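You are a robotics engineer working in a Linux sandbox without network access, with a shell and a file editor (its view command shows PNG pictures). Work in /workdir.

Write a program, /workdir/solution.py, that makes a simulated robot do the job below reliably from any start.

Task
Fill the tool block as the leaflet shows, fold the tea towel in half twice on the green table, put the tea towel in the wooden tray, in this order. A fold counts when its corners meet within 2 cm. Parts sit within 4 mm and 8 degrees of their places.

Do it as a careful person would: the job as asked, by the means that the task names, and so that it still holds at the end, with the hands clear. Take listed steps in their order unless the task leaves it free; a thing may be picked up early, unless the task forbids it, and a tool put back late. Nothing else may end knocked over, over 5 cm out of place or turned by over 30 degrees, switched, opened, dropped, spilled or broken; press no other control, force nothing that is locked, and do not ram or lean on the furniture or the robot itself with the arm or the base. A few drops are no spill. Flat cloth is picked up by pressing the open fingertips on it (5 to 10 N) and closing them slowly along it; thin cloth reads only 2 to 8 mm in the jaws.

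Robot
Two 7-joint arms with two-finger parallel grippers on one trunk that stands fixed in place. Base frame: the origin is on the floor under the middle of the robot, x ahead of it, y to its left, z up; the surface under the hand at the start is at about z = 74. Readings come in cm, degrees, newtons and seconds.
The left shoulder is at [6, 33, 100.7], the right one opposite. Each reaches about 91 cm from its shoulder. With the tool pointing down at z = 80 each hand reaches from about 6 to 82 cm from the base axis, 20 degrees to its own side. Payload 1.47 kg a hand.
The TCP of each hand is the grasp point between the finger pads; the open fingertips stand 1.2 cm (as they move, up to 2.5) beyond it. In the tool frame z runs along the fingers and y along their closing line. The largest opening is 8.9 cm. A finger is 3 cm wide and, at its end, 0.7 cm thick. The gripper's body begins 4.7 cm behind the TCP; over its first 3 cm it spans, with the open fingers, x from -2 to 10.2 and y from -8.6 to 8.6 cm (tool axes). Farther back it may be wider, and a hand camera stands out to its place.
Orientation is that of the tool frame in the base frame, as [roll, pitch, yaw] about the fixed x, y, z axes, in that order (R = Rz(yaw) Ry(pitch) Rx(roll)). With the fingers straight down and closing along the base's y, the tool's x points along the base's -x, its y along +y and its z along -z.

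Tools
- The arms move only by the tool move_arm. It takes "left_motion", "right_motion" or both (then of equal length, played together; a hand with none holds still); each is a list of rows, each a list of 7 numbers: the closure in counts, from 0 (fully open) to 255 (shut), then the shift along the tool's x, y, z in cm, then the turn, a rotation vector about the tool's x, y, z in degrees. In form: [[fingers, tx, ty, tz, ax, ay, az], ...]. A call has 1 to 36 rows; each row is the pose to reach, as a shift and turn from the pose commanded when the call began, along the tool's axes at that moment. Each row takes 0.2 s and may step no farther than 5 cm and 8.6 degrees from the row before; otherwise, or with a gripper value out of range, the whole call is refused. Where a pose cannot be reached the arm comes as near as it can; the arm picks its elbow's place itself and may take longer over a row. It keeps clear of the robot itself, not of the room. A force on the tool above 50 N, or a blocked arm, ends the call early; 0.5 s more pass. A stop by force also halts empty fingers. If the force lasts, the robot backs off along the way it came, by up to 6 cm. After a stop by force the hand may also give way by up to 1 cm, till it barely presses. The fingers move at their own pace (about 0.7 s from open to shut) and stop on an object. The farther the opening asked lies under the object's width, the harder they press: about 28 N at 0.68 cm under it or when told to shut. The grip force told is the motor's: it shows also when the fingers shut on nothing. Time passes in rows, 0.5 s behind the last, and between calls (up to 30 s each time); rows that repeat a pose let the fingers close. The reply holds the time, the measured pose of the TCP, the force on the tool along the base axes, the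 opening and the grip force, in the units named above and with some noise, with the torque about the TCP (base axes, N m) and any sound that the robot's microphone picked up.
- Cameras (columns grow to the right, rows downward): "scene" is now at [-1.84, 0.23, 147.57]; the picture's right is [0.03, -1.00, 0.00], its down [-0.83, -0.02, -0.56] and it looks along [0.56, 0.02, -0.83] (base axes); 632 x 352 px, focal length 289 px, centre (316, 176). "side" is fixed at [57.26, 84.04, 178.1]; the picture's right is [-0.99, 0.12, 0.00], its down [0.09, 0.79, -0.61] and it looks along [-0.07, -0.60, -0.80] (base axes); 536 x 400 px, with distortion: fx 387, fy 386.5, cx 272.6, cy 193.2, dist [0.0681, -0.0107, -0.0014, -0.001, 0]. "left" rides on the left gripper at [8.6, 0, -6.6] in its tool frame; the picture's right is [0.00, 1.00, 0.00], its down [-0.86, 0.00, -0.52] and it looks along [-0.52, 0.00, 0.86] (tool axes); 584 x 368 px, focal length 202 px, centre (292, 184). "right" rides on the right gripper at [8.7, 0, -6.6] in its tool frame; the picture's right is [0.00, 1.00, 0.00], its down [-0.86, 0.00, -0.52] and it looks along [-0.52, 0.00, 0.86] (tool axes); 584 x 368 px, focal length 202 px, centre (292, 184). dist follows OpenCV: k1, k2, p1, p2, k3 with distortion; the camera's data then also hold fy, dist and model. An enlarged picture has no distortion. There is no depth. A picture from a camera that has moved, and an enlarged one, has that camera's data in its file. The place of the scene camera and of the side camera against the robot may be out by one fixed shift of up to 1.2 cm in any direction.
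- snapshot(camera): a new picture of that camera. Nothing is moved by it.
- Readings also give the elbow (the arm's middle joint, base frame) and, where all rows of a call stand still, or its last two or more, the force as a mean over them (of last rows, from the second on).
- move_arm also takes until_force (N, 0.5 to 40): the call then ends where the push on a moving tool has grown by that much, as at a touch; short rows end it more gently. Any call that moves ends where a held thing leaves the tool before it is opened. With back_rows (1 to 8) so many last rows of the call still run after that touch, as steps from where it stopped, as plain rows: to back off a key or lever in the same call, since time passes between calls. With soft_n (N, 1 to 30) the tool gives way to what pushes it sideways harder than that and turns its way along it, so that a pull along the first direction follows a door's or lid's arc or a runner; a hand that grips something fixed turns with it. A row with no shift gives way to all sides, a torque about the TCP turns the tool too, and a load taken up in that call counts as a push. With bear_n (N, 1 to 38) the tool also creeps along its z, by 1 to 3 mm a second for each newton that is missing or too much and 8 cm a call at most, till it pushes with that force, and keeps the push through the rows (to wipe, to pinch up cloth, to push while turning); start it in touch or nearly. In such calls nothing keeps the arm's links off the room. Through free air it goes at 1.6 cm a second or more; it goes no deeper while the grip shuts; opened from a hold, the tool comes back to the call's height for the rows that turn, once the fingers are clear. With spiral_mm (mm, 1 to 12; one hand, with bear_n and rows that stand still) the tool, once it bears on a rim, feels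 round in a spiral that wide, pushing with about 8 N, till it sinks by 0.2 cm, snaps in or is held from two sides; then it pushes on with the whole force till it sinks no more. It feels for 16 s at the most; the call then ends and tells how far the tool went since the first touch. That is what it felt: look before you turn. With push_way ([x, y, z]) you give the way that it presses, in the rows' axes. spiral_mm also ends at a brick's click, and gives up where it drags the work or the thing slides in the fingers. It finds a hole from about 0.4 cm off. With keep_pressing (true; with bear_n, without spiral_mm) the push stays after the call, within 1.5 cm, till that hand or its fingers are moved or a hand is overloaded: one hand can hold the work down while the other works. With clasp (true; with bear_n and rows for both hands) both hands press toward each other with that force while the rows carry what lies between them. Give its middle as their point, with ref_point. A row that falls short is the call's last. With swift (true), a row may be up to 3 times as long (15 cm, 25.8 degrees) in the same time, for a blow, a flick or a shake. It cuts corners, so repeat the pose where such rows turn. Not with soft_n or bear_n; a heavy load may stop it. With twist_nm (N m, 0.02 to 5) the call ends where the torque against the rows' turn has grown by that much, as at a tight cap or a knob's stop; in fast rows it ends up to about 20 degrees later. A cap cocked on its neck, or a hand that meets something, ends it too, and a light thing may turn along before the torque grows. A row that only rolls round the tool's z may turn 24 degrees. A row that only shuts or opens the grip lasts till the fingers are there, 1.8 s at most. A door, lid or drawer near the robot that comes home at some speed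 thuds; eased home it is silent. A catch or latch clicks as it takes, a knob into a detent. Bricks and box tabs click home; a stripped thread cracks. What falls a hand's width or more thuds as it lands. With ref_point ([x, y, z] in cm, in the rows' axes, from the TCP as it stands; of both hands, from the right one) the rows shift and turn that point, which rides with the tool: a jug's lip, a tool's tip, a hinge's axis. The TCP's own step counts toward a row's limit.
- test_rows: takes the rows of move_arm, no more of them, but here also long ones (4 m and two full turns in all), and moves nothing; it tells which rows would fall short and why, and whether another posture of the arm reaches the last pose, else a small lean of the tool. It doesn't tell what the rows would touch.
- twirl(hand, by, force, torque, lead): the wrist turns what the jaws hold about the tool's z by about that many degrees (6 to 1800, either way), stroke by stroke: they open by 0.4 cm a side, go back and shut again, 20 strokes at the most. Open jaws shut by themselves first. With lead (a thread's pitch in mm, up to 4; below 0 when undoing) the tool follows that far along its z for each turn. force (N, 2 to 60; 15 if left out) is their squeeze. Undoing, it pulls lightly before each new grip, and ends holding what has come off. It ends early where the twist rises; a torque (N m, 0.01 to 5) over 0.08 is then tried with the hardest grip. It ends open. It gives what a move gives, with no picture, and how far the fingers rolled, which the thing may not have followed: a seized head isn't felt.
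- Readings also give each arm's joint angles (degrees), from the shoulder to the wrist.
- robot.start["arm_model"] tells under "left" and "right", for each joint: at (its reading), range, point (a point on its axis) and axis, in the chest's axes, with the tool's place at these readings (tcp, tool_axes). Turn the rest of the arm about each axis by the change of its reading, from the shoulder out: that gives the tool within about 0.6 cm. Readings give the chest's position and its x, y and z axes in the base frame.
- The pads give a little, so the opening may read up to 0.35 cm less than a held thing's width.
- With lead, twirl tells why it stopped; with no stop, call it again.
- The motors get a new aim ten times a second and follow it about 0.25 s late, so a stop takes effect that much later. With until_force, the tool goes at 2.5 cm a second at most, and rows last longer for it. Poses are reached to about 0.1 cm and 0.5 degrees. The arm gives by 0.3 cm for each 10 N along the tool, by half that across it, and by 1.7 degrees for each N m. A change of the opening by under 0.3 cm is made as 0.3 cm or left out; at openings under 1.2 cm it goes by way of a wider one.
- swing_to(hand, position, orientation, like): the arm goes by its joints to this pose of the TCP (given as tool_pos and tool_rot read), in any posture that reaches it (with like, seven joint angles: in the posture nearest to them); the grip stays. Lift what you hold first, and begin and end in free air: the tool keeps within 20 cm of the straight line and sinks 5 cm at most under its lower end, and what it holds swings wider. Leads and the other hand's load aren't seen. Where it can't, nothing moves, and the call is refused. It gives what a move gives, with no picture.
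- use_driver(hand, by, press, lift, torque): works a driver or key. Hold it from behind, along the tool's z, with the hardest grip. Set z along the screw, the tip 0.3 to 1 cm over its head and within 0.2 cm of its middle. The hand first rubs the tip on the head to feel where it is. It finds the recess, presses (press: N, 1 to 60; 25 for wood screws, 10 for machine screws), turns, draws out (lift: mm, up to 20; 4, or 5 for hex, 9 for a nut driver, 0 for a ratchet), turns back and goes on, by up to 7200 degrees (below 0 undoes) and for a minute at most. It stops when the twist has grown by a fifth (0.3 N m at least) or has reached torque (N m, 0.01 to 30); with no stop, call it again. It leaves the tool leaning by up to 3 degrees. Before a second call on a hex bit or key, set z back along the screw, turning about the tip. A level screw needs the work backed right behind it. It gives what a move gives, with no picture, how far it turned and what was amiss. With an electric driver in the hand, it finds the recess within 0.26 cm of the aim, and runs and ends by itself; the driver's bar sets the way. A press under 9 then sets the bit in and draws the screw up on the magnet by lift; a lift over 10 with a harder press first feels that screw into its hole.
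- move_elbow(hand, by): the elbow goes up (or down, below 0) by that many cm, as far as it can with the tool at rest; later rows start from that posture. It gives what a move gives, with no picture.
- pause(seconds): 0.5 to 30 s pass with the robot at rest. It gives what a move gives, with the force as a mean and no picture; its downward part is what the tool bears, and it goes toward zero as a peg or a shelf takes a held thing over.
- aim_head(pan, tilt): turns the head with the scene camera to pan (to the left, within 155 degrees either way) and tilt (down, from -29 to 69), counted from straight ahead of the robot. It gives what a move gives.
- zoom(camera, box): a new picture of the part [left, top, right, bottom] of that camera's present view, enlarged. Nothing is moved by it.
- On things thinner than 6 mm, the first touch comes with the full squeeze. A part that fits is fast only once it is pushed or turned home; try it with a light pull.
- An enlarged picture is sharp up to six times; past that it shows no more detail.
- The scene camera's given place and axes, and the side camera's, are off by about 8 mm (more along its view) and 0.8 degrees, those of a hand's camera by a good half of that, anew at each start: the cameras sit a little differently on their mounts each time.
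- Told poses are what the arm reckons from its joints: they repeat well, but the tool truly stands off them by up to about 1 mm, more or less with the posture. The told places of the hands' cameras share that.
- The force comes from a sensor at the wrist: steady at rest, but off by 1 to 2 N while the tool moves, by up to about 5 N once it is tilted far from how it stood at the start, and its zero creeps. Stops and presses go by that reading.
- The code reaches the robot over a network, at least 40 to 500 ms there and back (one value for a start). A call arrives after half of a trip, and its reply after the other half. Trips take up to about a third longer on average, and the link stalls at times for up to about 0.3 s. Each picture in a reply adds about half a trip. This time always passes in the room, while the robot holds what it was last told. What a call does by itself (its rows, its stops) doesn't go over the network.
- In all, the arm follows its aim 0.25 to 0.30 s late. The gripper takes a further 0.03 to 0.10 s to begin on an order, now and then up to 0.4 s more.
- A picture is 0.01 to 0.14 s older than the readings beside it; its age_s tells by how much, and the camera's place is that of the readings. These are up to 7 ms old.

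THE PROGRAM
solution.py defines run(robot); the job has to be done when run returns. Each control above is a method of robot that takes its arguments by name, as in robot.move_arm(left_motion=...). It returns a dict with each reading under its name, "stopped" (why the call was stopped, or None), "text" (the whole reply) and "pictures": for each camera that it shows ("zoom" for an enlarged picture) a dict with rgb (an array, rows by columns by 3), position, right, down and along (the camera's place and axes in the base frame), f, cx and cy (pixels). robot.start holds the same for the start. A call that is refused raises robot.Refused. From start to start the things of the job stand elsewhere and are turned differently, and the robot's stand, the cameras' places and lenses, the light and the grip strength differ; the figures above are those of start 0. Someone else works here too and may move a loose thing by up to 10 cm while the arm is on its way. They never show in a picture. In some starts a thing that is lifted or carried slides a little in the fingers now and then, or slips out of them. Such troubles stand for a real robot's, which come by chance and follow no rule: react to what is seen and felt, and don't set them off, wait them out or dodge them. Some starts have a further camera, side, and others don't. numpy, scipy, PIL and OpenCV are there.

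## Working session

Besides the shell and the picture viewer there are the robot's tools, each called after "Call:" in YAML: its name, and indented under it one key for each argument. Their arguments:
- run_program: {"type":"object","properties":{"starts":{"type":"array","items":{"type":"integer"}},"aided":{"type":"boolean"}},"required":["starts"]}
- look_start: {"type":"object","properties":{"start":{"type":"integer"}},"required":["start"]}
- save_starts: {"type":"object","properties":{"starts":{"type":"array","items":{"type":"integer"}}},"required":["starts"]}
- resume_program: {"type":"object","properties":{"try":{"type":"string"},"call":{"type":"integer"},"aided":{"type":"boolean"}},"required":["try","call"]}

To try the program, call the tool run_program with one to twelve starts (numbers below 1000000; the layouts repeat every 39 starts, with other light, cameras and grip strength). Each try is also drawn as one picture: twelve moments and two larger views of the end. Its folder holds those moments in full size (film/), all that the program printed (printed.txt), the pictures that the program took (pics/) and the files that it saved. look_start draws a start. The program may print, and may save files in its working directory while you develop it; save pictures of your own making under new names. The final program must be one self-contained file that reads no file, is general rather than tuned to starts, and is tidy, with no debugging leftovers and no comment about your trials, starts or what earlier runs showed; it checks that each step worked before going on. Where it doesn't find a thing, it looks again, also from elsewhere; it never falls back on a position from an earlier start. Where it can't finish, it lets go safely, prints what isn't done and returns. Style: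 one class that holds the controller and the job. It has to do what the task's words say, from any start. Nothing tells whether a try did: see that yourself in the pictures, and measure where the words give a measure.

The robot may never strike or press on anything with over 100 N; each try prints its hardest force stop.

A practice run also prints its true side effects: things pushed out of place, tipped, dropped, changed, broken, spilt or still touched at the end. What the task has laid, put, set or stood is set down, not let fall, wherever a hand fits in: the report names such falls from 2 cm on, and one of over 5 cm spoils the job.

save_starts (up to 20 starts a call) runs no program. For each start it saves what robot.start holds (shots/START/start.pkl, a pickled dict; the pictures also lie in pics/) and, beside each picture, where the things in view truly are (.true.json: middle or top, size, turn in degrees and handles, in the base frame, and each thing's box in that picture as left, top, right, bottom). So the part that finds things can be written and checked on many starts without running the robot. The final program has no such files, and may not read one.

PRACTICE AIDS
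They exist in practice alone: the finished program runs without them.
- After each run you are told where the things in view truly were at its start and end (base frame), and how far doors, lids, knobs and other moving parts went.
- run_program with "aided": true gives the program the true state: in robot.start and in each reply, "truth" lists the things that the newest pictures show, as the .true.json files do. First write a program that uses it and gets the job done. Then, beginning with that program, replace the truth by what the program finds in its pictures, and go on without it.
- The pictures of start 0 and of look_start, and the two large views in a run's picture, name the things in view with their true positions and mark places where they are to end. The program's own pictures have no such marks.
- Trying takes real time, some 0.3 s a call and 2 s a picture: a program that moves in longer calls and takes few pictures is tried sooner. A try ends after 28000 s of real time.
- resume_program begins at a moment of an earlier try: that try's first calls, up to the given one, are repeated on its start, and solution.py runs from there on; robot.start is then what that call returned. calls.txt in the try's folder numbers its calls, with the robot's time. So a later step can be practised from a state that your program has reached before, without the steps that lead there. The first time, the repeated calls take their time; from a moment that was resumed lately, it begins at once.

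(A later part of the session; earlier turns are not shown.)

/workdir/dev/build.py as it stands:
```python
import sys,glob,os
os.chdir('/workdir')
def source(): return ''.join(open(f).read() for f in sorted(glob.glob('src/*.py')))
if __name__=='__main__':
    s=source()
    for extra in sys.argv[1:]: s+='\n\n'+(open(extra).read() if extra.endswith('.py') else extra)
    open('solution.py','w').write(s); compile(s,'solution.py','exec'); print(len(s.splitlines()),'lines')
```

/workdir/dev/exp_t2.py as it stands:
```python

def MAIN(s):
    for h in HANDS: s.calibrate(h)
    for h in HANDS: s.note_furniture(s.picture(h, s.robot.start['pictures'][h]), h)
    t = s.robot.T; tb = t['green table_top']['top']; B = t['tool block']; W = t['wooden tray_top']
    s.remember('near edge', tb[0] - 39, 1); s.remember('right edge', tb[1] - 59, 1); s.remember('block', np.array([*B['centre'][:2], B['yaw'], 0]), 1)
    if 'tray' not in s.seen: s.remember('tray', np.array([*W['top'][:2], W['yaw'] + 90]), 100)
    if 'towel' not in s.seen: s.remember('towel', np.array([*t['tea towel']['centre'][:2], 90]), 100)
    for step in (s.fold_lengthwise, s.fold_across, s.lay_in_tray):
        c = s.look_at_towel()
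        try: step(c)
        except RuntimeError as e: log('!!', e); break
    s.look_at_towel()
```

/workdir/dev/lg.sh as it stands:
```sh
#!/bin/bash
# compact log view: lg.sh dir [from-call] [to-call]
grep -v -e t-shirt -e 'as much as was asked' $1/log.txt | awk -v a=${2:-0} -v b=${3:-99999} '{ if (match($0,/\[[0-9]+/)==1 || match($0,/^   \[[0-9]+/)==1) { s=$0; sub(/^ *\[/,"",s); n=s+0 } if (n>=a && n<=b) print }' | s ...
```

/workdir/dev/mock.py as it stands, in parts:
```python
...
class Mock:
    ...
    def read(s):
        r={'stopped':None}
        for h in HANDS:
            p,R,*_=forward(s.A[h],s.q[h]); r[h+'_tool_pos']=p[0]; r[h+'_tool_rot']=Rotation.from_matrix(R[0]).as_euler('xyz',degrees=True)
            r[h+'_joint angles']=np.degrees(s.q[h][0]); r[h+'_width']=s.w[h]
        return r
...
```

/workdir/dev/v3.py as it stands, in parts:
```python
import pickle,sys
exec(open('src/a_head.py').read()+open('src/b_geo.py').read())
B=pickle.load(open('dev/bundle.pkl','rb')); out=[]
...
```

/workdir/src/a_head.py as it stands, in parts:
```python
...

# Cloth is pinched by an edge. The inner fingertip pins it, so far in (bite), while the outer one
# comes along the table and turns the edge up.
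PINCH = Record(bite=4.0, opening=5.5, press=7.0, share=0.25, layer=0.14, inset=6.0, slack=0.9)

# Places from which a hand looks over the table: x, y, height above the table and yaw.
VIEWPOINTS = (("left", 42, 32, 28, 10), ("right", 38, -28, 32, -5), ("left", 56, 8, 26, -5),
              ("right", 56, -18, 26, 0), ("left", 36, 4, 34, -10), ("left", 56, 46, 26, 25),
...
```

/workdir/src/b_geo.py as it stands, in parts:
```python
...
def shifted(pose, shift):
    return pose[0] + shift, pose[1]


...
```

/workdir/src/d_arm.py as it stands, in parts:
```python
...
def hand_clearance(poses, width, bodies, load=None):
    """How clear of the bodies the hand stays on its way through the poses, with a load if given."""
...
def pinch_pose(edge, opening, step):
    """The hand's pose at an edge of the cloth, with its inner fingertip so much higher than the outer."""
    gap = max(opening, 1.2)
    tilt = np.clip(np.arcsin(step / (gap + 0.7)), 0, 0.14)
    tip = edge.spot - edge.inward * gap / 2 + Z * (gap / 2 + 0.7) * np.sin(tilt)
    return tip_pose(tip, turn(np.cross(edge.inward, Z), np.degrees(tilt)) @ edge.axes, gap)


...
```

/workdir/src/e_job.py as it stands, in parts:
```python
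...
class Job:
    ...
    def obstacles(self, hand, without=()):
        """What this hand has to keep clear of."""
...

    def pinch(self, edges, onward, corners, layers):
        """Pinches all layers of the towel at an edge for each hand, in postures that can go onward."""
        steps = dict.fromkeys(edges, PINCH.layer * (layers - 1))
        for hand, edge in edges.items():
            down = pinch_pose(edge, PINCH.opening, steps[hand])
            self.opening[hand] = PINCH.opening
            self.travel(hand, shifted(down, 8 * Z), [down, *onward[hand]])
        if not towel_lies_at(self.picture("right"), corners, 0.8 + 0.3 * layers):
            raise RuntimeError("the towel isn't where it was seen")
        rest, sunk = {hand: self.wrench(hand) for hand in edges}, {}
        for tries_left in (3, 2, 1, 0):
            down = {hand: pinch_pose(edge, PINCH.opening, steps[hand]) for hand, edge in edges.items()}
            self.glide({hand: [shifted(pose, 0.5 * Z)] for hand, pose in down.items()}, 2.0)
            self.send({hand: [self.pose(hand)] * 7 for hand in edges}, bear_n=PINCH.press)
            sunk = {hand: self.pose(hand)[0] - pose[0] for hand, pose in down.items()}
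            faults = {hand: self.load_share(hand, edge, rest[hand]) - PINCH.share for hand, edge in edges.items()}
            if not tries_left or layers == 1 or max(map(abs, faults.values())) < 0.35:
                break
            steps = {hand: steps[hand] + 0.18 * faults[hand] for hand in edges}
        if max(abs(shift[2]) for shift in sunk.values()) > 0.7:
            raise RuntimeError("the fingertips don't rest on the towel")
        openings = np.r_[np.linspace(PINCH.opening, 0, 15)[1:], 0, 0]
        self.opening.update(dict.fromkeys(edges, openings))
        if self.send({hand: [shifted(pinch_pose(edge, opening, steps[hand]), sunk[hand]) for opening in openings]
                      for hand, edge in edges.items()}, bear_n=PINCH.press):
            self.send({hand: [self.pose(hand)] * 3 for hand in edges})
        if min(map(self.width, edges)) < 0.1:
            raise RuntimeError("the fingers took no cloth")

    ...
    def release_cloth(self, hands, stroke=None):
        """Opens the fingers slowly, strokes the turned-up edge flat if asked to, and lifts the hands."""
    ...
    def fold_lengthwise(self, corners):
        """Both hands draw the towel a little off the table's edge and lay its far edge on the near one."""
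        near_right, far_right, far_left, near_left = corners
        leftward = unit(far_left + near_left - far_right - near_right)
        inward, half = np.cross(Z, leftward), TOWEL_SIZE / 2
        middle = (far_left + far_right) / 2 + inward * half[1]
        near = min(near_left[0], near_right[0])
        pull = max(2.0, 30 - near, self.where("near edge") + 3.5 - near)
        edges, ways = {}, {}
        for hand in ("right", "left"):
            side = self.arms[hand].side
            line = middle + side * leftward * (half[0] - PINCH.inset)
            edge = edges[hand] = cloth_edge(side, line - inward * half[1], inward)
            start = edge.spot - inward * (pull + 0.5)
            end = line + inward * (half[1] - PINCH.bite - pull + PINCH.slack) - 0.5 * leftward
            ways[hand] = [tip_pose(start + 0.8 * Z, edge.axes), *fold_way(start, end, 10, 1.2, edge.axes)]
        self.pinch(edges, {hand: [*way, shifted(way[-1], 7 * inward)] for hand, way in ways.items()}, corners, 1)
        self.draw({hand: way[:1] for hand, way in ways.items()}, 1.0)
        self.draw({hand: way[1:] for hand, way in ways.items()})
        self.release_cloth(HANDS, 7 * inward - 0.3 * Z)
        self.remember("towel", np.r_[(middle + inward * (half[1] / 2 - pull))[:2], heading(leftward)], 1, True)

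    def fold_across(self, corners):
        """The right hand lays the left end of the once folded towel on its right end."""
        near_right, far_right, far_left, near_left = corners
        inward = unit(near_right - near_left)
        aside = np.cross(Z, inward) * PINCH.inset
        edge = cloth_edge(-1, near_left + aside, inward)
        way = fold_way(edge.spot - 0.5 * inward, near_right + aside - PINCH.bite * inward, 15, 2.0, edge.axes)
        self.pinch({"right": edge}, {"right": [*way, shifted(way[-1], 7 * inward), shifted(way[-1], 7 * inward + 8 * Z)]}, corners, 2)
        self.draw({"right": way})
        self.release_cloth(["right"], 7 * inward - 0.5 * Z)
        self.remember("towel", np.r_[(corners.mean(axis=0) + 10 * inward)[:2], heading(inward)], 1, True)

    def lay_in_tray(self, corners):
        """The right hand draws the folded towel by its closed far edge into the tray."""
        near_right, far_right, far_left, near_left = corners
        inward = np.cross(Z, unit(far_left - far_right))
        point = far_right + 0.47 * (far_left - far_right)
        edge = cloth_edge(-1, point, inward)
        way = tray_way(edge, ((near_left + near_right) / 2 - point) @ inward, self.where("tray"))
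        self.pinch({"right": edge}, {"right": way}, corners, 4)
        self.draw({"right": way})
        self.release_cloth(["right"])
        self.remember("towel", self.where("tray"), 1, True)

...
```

```bash
cd /workdir && python - <<'E'
p='src/a_head.py'; s=open(p).read()
a=s.index('# Cloth is pinched'); b=s.index('# Places from which')
s=s[:a]+'''# Cloth is pinched by an edge. The inner fingertip pins it, so far in (bite), while the outer one
# comes along the table and turns the edge up. For each number of folds: the press (N) that keeps
# all layers from sliding, and how high the inner fingertip then stands on them.
PINCH = Record(bite=4.0, opening=5.5, inset=6.0, slack=1.0, press=(7, 7, 20), step=(0.0, 0.21, 0.33))

'''+s[b:]
open(p,'w').write(s)
p='src/d_arm.py'; s=open(p).read()
s=s.replace('np.clip(np.arcsin(step / (gap + 0.7)), 0, 0.14)','np.clip(np.arcsin(step / (gap + 0.7)), 0, 0.26)')
open(p,'w').write(s)
p='src/e_job.py'; s=open(p).read()
s=s.replace('def pinch(self, edges, onward, corners, layers):','def pinch(self, edges, onward, corners, folds):')
s=s.replace('steps = dict.fromkeys(edges, PINCH.layer * (layers - 1))','steps, press = dict.fromkeys(edges, PINCH.step[folds]), PINCH.press[folds]')
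s=s.replace('0.8 + 0.3 * layers','1.1 + 0.4 * folds').replace('bear_n=PINCH.press','bear_n=press').replace('- PINCH.share for','- 0.5 for')
s=s.replace('layers == 1 or max(map(abs, faults.values())) < 0.35','not folds or max(map(abs, faults.values())) < 0.4').replace('0.18 * faults','0.13 * faults')
s=s.replace('}, corners, 1)','}, corners, 0)').replace('}, corners, 2)','}, corners, 1)').replace('}, corners, 4)','}, corners, 2)')
s=s.replace('''        self.release_cloth(["right"], 7 * inward - 0.5 * Z)
''','''        bodies = self.obstacles("right", ["other arm"])[1:]
        reach = next((r for r in (7, 6, 5) if hand_clearance([shifted(way[-1], r * inward)], 4.2, bodies) > 0), 4.2)
        self.release_cloth(["right"], reach * inward - 0.5 * Z)
''')
open(p,'w').write(s)
E
python dev/build.py dev/dbg.py dev/exp_t2.py
```

```text
1770 lines
```

Call:
run_program:
  starts: [7800,7801,7804,7810,7831,7830]
  aided: true

```text
start 7800: the program ran to its end; ended at 125 s after 50 calls; force stops 0; side effects: none; picture: runs/031_start7800/film.png
truly, at the start (base frame, cm): tool block middle [59.6, 33.7, 76.0], turned 89.0 degrees; little spade middle [41.1, 30.8, 74.7], turned -174.0 degrees; little rake middle [29.5, 25.2, 74.7], turned -180.0 degrees; little tamper middle [45.3, 33.1, 74.7], turned -180.0 degrees; little brush middle [35.3, 31.6, 74.7], turned 179.0 degrees; little dibber middle [50.7, 32.6, 74.7], turned 167.0 degrees; gravel vial middle [66.4, 6.8, 77.0], turned 146.0 degrees; sand vial middle [83.0, -2.7, 77.0], turned 166.0 degrees; charcoal vial middle [67.6, -9.2, 77.0], turned -148.0 degrees; chalk vial middle [84.6, 5.7, 77.0], turned 20.0 degrees; bark vial middle [64.6, 16.8, 77.0], turned -86.0 degrees; tea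 towel middle [42.8, -4.6, 74.1], its own corners [[28.8, -25.6, 74.1], [56.9, -24.7, 74.1], [56.2, 15.5, 74.1], [28.1, 14.6, 74.1]], 100% lying open; green table top [66.5, 0.0, 74.0], turned 90.0 degrees; wooden tray top [58.4, -40.9, 74.5], turned 70.0 degrees; tool block leaflet middle [85.3, 33.7, 87.3], turned -76.0 degrees; wooden tray middle [58.4, -40.9, 75.4], turned -110.0 degrees
truly, at the end (base frame, cm): tool block middle [59.6, 33.7, 76.0], turned 89.0 degrees; little spade middle [41.1, 30.8, 74.7], turned -174.0 degrees; little rake middle [29.5, 25.2, 74.7], turned -180.0 degrees; little tamper middle [45.3, 33.1, 74.7], turned -180.0 degrees; little brush middle [35.3, 31.6, 74.7], turned 179.0 degrees; little dibber middle [50.7, 32.6, 74.7], turned 167.0 degrees; gravel vial middle [66.4, 6.8, 77.0], turned 146.0 degrees; sand vial middle [83.0, -2.7, 77.0], turned 166.0 degrees; charcoal vial middle [67.6, -9.2, 77.0], turned -148.0 degrees; chalk vial middle [84.6, 5.7, 77.0], turned 20.0 degrees; bark vial middle [64.6, 16.8, 77.0], turned -86.0 degrees; tea towel middle [60.4, -41.2, 75.1], its own corners [[53.1, -31.7, 74.6], [53.2, -32.1, 74.8], [53.0, -31.9, 74.9], [53.6, -33.1, 75.5]], 26% lying open; green table top [66.5, 0.0, 74.0], turned 90.0 degrees; wooden tray top [58.4, -40.9, 74.5], turned 70.0 degrees; wooden tray middle [58.4, -40.9, 75.4], turned -110.0 degrees; folded yellow t-shirt middle [51.5, 76.8, 77.1], turned -89.0 degrees

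start 7801: the program ran to its end; ended at 131 s after 49 calls; force stops 0; side effects: none; picture: runs/031_start7801/film.png
truly, at the start (base frame, cm): tool block middle [61.5, 37.5, 76.0], turned -90.0 degrees; little spade middle [40.7, 29.3, 74.7], turned 171.0 degrees; little rake middle [31.8, 28.1, 74.7], turned 173.0 degrees; little tamper middle [45.3, 33.1, 74.7], turned -180.0 degrees; little brush middle [36.1, 31.4, 74.7], turned -180.0 degrees; little dibber middle [50.0, 26.7, 74.7], turned 167.0 degrees; gravel vial middle [78.3, -8.0, 77.0], turned -59.0 degrees; sand vial middle [63.2, -1.7, 77.0], turned -170.0 degrees; charcoal vial middle [73.3, -16.1, 77.0], turned 92.0 degrees; chalk vial middle [69.7, 6.3, 77.0], turned 8.0 degrees; bark vial middle [69.9, -1.0, 77.0], turned 100.0 degrees; tea towel middle [43.7, -1.8, 74.1], its own corners [[27.3, -21.0, 74.1], [55.3, -23.5, 74.1], [59.4, 16.6, 74.1], [31.4, 19.1, 74.1]], 100% lying open; green table top [66.5, 0.0, 74.0], turned 90.0 degrees; wooden tray top [46.1, -38.9, 74.5], turned 99.0 degrees
truly, at the end (base frame, cm): tool block middle [61.5, 37.5, 76.0], turned -90.0 degrees; little spade middle [40.7, 29.3, 74.7], turned 171.0 degrees; little rake middle [31.8, 28.1, 74.7], turned 173.0 degrees; little tamper middle [45.3, 33.1, 74.7], turned -180.0 degrees; little brush middle [36.1, 31.4, 74.7], turned -180.0 degrees; little dibber middle [50.0, 26.7, 74.7], turned 167.0 degrees; gravel vial middle [78.3, -8.0, 77.0], turned -59.0 degrees; sand vial middle [63.2, -1.7, 77.0], turned -170.0 degrees; charcoal vial middle [73.3, -16.1, 77.0], turned 92.0 degrees; chalk vial middle [69.7, 6.3, 77.0], turned 8.0 degrees; bark vial middle [69.9, -1.0,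 77.0], turned 100.0 degrees; tea towel middle [47.4, -37.7, 75.1], its own corners [[36.6, -32.6, 74.6], [36.8, -33.1, 74.8], [36.2, -33.8, 74.8], [37.8, -33.5, 75.6]], 26% lying open; green table top [66.5, 0.0, 74.0], turned 90.0 degrees; wooden tray top [46.1, -38.9, 74.5], turned 99.0 degrees; wooden tray middle [46.1, -38.9, 75.4], turned -81.0 degrees; folded yellow t-shirt middle [51.5, 76.8, 77.1], turned -89.0 degrees

start 7804: the program ran to its end; ended at 126 s after 51 calls; force stops 0; side effects: none; picture: runs/031_start7804/film.png
truly, at the start (base frame, cm): tool block middle [54.5, 37.8, 76.0], turned 87.0 degrees; little spade middle [34.8, 27.3, 74.7], turned -178.0 degrees; little rake middle [26.6, 23.7, 74.7], turned 172.0 degrees; little tamper middle [40.1, 21.5, 74.7], turned -173.0 degrees; little brush middle [31.1, 26.4, 74.7], turned -180.0 degrees; little dibber middle [45.2, 22.4, 74.7], turned -173.0 degrees; gravel vial middle [67.9, 1.4, 77.0], turned -177.0 degrees; sand vial middle [57.4, -9.7, 77.0], turned -55.0 degrees; charcoal vial middle [62.7, -11.6, 77.0], turned -173.0 degrees; chalk vial middle [59.9, 7.2, 77.0], turned 33.0 degrees; bark vial middle [61.5, -2.4, 77.0], turned -97.0 degrees; tea towel middle [37.3, -9.1, 74.1], its own corners [[23.1, -30.0, 74.1], [51.3, -29.3, 74.1], [50.8, 10.9, 74.1], [22.7, 10.3, 74.1]], 100% lying open; green table top [61.5, -5.0, 74.0], turned 90.0 degrees; wooden tray top [39.9, -47.5, 74.5], turned 107.0 degrees; tool block leaflet middle [76.2, 30.0, 87.3], turned -85.0 degrees; wooden tray middle [39.9, -47.5, 75.4], turned -73.0 degrees
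truly, at the end (base frame, cm): tool block middle [54.5, 37.8, 76.0], turned 87.0 degrees; little spade middle [34.8, 27.3, 74.7], turned -178.0 degrees; little rake middle [26.6, 23.7, 74.7], turned 172.0 degrees; little tamper middle [40.1, 21.5, 74.7], turned -173.0 degrees; little brush middle [31.1, 26.4, 74.7], turned -180.0 degrees; little dibber middle [45.2, 22.4, 74.7], turned -173.0 degrees; gravel vial middle [67.9, 1.4, 77.0], turned -177.0 degrees; sand vial middle [57.4, -9.7, 77.0], turned -55.0 degrees; charcoal vial middle [62.7, -11.6, 77.0], turned -173.0 degrees; chalk vial middle [59.9, 7.2, 77.0], turned 33.0 degrees; bark vial middle [61.5, -2.4, 77.0], turned -97.0 degrees; tea towel middle [40.8, -47.2, 75.2], its own corners [[30.0, -42.2, 74.6], [31.0, -43.2, 74.8], [30.0, -42.3, 74.9], [31.3, -41.6, 75.5]], 26% lying open; green table top [61.5, -5.0, 74.0], turned 90.0 degrees; wooden tray top [39.9, -47.5, 74.5], turned 107.0 degrees; wooden tray middle [39.9, -47.5, 75.4], turned -73.0 degrees; folded yellow t-shirt middle [46.5, 71.8, 77.1], turned -89.0 degrees

start 7810: the program ran to its end; ended at 132 s after 55 calls; force stops 0; side effects: none; picture: runs/031_start7810/film.png
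truly, at the start (base frame, cm): tool block middle [58.4, 25.4, 76.0], turned -86.0 degrees; little spade middle [40.5, 24.9, 74.7], turned -175.0 degrees; little rake middle [30.4, 25.9, 74.7], turned -173.0 degrees; little tamper middle [45.3, 23.1, 74.7], turned -180.0 degrees; little brush middle [35.7, 23.7, 74.7], turned -178.0 degrees; little dibber middle [49.5, 17.4, 74.7], turned -171.0 degrees; gravel vial middle [61.7, -5.4, 77.0], turned -170.0 degrees; sand vial middle [76.2, -5.6, 77.0], turned -76.0 degrees; charcoal vial middle [79.6, -18.9, 77.0], turned -17.0 degrees; chalk vial middle [73.9, -18.1, 77.0], turned -21.0 degrees; bark vial middle [65.0, 5.0, 77.0], turned -136.0 degrees; tea towel middle [42.8, -14.1, 74.1], its own corners [[27.4, -34.1, 74.1], [55.6, -35.1, 74.1], [57.5, 5.1, 74.1], [29.4, 6.1, 74.1]], 100% lying open; green table top [66.5, -10.0, 74.0], turned 90.0 degrees; wooden tray top [57.1, -48.0, 74.5], turned 105.0 degrees; wooden tray middle [57.1, -48.0, 75.4], turned -75.0 degrees
truly, at the end (base frame, cm): tool block middle [58.4, 25.4, 76.0], turned -86.0 degrees; little spade middle [40.5, 24.9, 74.7], turned -175.0 degrees; little rake middle [30.4, 25.9, 74.7], turned -173.0 degrees; little tamper middle [45.3, 23.1, 74.7], turned -180.0 degrees; little brush middle [35.7, 23.7, 74.7], turned -178.0 degrees; little dibber middle [49.5, 17.4, 74.7], turned -171.0 degrees; gravel vial middle [61.7, -5.4, 77.0], turned -170.0 degrees; sand vial middle [76.2, -5.6, 77.0], turned -76.0 degrees; charcoal vial middle [79.6, -18.9, 77.0], turned -17.0 degrees; chalk vial middle [73.9, -18.1, 77.0], turned -21.0 degrees; bark vial middle [65.0, 5.0, 77.0], turned -136.0 degrees; tea towel middle [58.8, -48.0, 76.0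], its own corners [[48.0, -45.9, 74.1], [48.5, -46.4, 74.3], [47.4, -47.3, 74.7], [48.6, -46.2, 75.0]], 24% lying open; green table top [66.5, -10.0, 74.0], turned 90.0 degrees; wooden tray top [59.9, -56.9, 74.5], turned 106.0 degrees; folded yellow t-shirt middle [51.5, 66.8, 77.1], turned -89.0 degrees; wooden tray middle [59.9, -56.9, 75.4], turned -74.0 degrees

start 7831: the program ran to its end; ended at 119 s after 47 calls; force stops 0; side effects: none; picture: runs/031_start7831/film.png
truly, at the start (base frame, cm): tool block middle [56.7, 27.6, 76.0], turned -86.0 degrees; little spade middle [36.3, 23.6, 74.7], turned -178.0 degrees; little rake middle [25.8, 26.4, 74.7], turned 170.0 degrees; little tamper middle [41.8, 18.1, 74.7], turned 173.0 degrees; little brush middle [31.5, 24.3, 74.7], turned 175.0 degrees; little dibber middle [46.9, 26.0, 74.7], turned 179.0 degrees; gravel vial middle [61.7, -0.4, 77.0], turned -83.0 degrees; sand vial middle [56.6, -10.2, 77.0], turned 167.0 degrees; charcoal vial middle [57.9, -15.8, 77.0], turned 168.0 degrees; chalk vial middle [75.0, -10.1, 77.0], turned -41.0 degrees; bark vial middle [67.8, -5.2, 77.0], turned -10.0 degrees; tea towel middle [38.1, -13.9, 74.1], its own corners [[24.5, -35.2, 74.1], [52.5, -33.8, 74.1], [51.1, 6.5, 74.1], [23.0, 5.1, 74.1]], 100% lying open; green table top [61.5, -10.0, 74.0], turned 90.0 degrees; wooden tray top [49.6, -47.1, 74.5], turned 90.0 degrees; tool block leaflet middle [77.8, 25.1, 87.3], turned -98.0 degrees; wooden tray middle [49.6, -47.1, 75.4], turned -90.0 degrees
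truly, at the end (base frame, cm): tool block middle [56.7, 27.6, 76.0], turned -86.0 degrees; little spade middle [36.3, 23.6, 74.7], turned -178.0 degrees; little rake middle [25.8, 26.4, 74.7], turned 170.0 degrees; little tamper middle [41.8, 18.1, 74.7], turned 173.0 degrees; little brush middle [31.5, 24.3, 74.7], turned 175.0 degrees; little dibber middle [46.9, 26.0, 74.7], turned 179.0 degrees; gravel vial middle [61.7, -0.4, 77.0], turned -83.0 degrees; sand vial middle [56.6, -10.2, 77.0], turned 167.0 degrees; charcoal vial middle [57.9, -15.8, 77.0], turned 168.0 degrees; chalk vial middle [75.0, -10.1, 77.0], turned -41.0 degrees; bark vial middle [67.8, -5.2, 77.0], turned -10.0 degrees; tea towel middle [49.6, -46.5, 75.0], its own corners [[39.2, -40.5, 74.6], [39.6, -40.7, 74.8], [38.8, -41.1, 74.9], [39.8, -42.8, 75.6]], 27% lying open; green table top [61.5, -10.0, 74.0], turned 90.0 degrees; wooden tray top [49.9, -47.9, 74.5], turned 92.0 degrees; wooden tray middle [49.9, -47.9, 75.4], turned -88.0 degrees; folded yellow t-shirt middle [46.5, 66.8, 77.1], turned -89.0 degrees

start 7830: the program ran to its end; ended at 137 s after 51 calls; force stops 0; side effects: none; picture: runs/031_start7830/film.png
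truly, at the start (base frame, cm): tool block middle [60.5, 49.2, 76.0], turned -72.0 degrees; little spade middle [40.6, 40.1, 74.7], turned 172.0 degrees; little rake middle [30.4, 34.1, 74.7], turned 178.0 degrees; little tamper middle [45.3, 38.1, 74.7], turned -180.0 degrees; little brush middle [35.7, 37.1, 74.7], turned 177.0 degrees; little dibber middle [48.8, 38.6, 74.7], turned -179.0 degrees; gravel vial middle [66.7, 13.1, 77.0], turned -131.0 degrees; sand vial middle [74.7, 3.9, 77.0], turned 33.0 degrees; charcoal vial middle [63.4, -4.6, 77.0], turned 8.0 degrees; chalk vial middle [69.0, 3.5, 77.0], turned -73.0 degrees; bark vial middle [61.3, 13.5, 77.0], turned -98.0 degrees; tea towel middle [42.2, 2.1, 74.1], its own corners [[27.2, -18.3, 74.1], [55.4, -18.6, 74.1], [56.5, 21.6, 74.1], [28.3, 22.0, 74.1]], 100% lying open; green table top [66.5, 5.0, 74.0], turned 90.0 degrees; wooden tray top [46.6, -33.8, 74.5], turned 88.0 degrees; wooden tray middle [46.6, -33.8, 75.4], turned -92.0 degrees
truly, at the end (base frame, cm): tool block middle [60.5, 49.2, 76.0], turned -72.0 degrees; little spade middle [40.6, 40.1, 74.7], turned 172.0 degrees; little rake middle [30.4, 34.1, 74.7], turned 178.0 degrees; little tamper middle [45.3, 38.1, 74.7], turned -180.0 degrees; little brush middle [35.7, 37.1, 74.7], turned 177.0 degrees; little dibber middle [48.8, 38.6, 74.7], turned -179.0 degrees; gravel vial middle [66.7, 13.1, 77.0], turned -131.0 degrees; sand vial middle [74.7, 3.9, 77.0], turned 33.0 degrees; charcoal vial middle [63.4, -4.6, 77.0], turned 8.0 degrees; chalk vial middle [69.0, 3.5, 77.0], turned -73.0 degrees; bark vial middle [61.3, 13.5, 77.0], turned -98.0 degrees; tea towel middle [48.7, -33.3, 75.0], its own corners [[39.8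, -25.7, 74.6], [40.4, -25.7, 74.8], [39.5, -25.6, 74.9], [40.0, -26.7, 75.6]], 27% lying open; green table top [66.5, 5.0, 74.0], turned 90.0 degrees; wooden tray top [46.6, -33.8, 74.5], turned 88.0 degrees; wooden tray middle [46.6, -33.8, 75.4], turned -92.0 degrees
```

```bash
cd /workdir && for d in runs/031_*; do echo "== $d"; dev/lg.sh $d | grep -v 'swing\|END\|folds 0' | sed 's/sides \[[^]]*\]//; s/tray err \[[^]]*\]//' | cut -c1-170 | head -24; done
```

```text
== runs/031_start7800
[14] pinch [1.0, 1.0] [.24, .24]
[15] drawn [1.8 .1 2. .1] 3.6
[23] towel folds 1  err [.2 .6 -.3 -.] miss [.2 .4 .4] [-.5 -.4 .7]
[30] pinch [.07, .73] [.76]
[37] towel folds 2  miss [.2 .3 .2] [-.3 . .3] [.2 .8 1.2] MAX 1.46  off [28.1 -16.6]
[42] pinch [.63] [.72]
[50] towel folds 2  miss [.1 -.4 .2] [-.1 -.2 .3] [.5 -1.4 .9] MAX 1.74  off [-2. -.4]
== runs/031_start7801
[16] pinch [.97, .91] [.29, .29]
[17] drawn [2.7 . 3.2 -.1] 5.0
[25] towel folds 1  err [.3 .4 -.3 .1] miss [.3 .3 .6] [-.6 -.3 .6]
[30] pinch [.34] [.77]
[37] towel folds 2  miss [.3 .2 .2] [-.4 -.2 .3] [.2 .5 1.2] MAX 1.32  off [3.6 -27.7]
[42] pinch [.51] [.65]
[49] towel folds 2  miss [.2 -.5 .2] [-.4 -1.2 .2] [1.2 -.9 1.] MAX 1.81  off [-1.5 -1.]
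== runs/031_start7804
[14] pinch [.91, 1.0] [.24, .24]
[15] drawn [6.5 .1 6.5 .] 8.5
[23] towel folds 1  err [-.3 .4 -.2 -.1] miss [.2 .3 .4] [-.6 -.3 .3]
[32] pinch [.05, .92, .15] [.73]
[39] towel folds 2  miss [.2 .3 .2] [-.9 -.4 .3] [-.6 .7 1.3] MAX 1.59  off [-4.5 -27.1]
[44] pinch [.58] [1.19]
[51] towel folds 2  miss [1. -1. .2] [. -.1 .3] [1.3 .6 .9] MAX 1.77  off [-.9 -.]
== runs/031_start7810
[16] pinch [1.0, .93] [.29, .29]
[17] drawn [2.4 .1 2.9 .2] 4.6
[25] towel folds 1  err [.1 .3 . -.3] miss [.3 .4 .7] [-.5 -.3 .6]
[36] pinch [-.14, .98, 1.0, -.04] [.67]
[43] towel folds 2  miss [.2 .3 .2] [-.4 -.8 .3] [. . 1.1] MAX 1.26  off [13. -27.3]
[48] pinch [.63] [1.25]
 [49] TM wooden tray [57.1, -48.0, 75.4] -> [59.9, -56.9, 75.4] -74.0 0
[55] towel folds 2  miss [.5 -.5 .2] [-.6 -1.4 .6] [.6 -.3 .9] MAX 1.66  off [-1.4 -8.9]
== runs/031_start7830
[16] pinch [1.0, 1.0] [.29, .23]
[17] drawn [2.9 -.1 2.7 -.2] 4.8
[25] towel folds 1  err [.1 .4 -.3 -.1] miss [. .5 .8] [-.6 -.3 .5]
[30] pinch [.44] [.72]
[37] towel folds 2  miss [. .4 .2] [-.1 -.5 .3] [.2 .7 1.5] MAX 1.72  off [10. -24.7]
[42] pinch [.55] [.72]
[51] towel folds 2  miss [.6 . .2] [-.3 .1 .3] [.2 -1. 1.] MAX 1.43  off [-2.1 -.6]
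== runs/031_start7831
[14] pinch [1.0, 1.0] [.22, .22]
[15] drawn [5.9 .3 5.9 .3] 7.6
[23] towel folds 1  err [.1 .6 -.2 -.] miss [.2 .5 .3] [-.5 -.5 .3]
[28] pinch [.14] [.7]
[35] towel folds 2  miss [.3 .4 .2] [. -.4 .3] [.4 .9 1.7] MAX 1.96  off [11.9 -23.5]
[40] pinch [.67] [.7]
[47] towel folds 2  miss [.4 -.2 .2] [-.4 -.6 .3] [.6 -2.3 1.] MAX 2.58  off [.3 -1.4]
```

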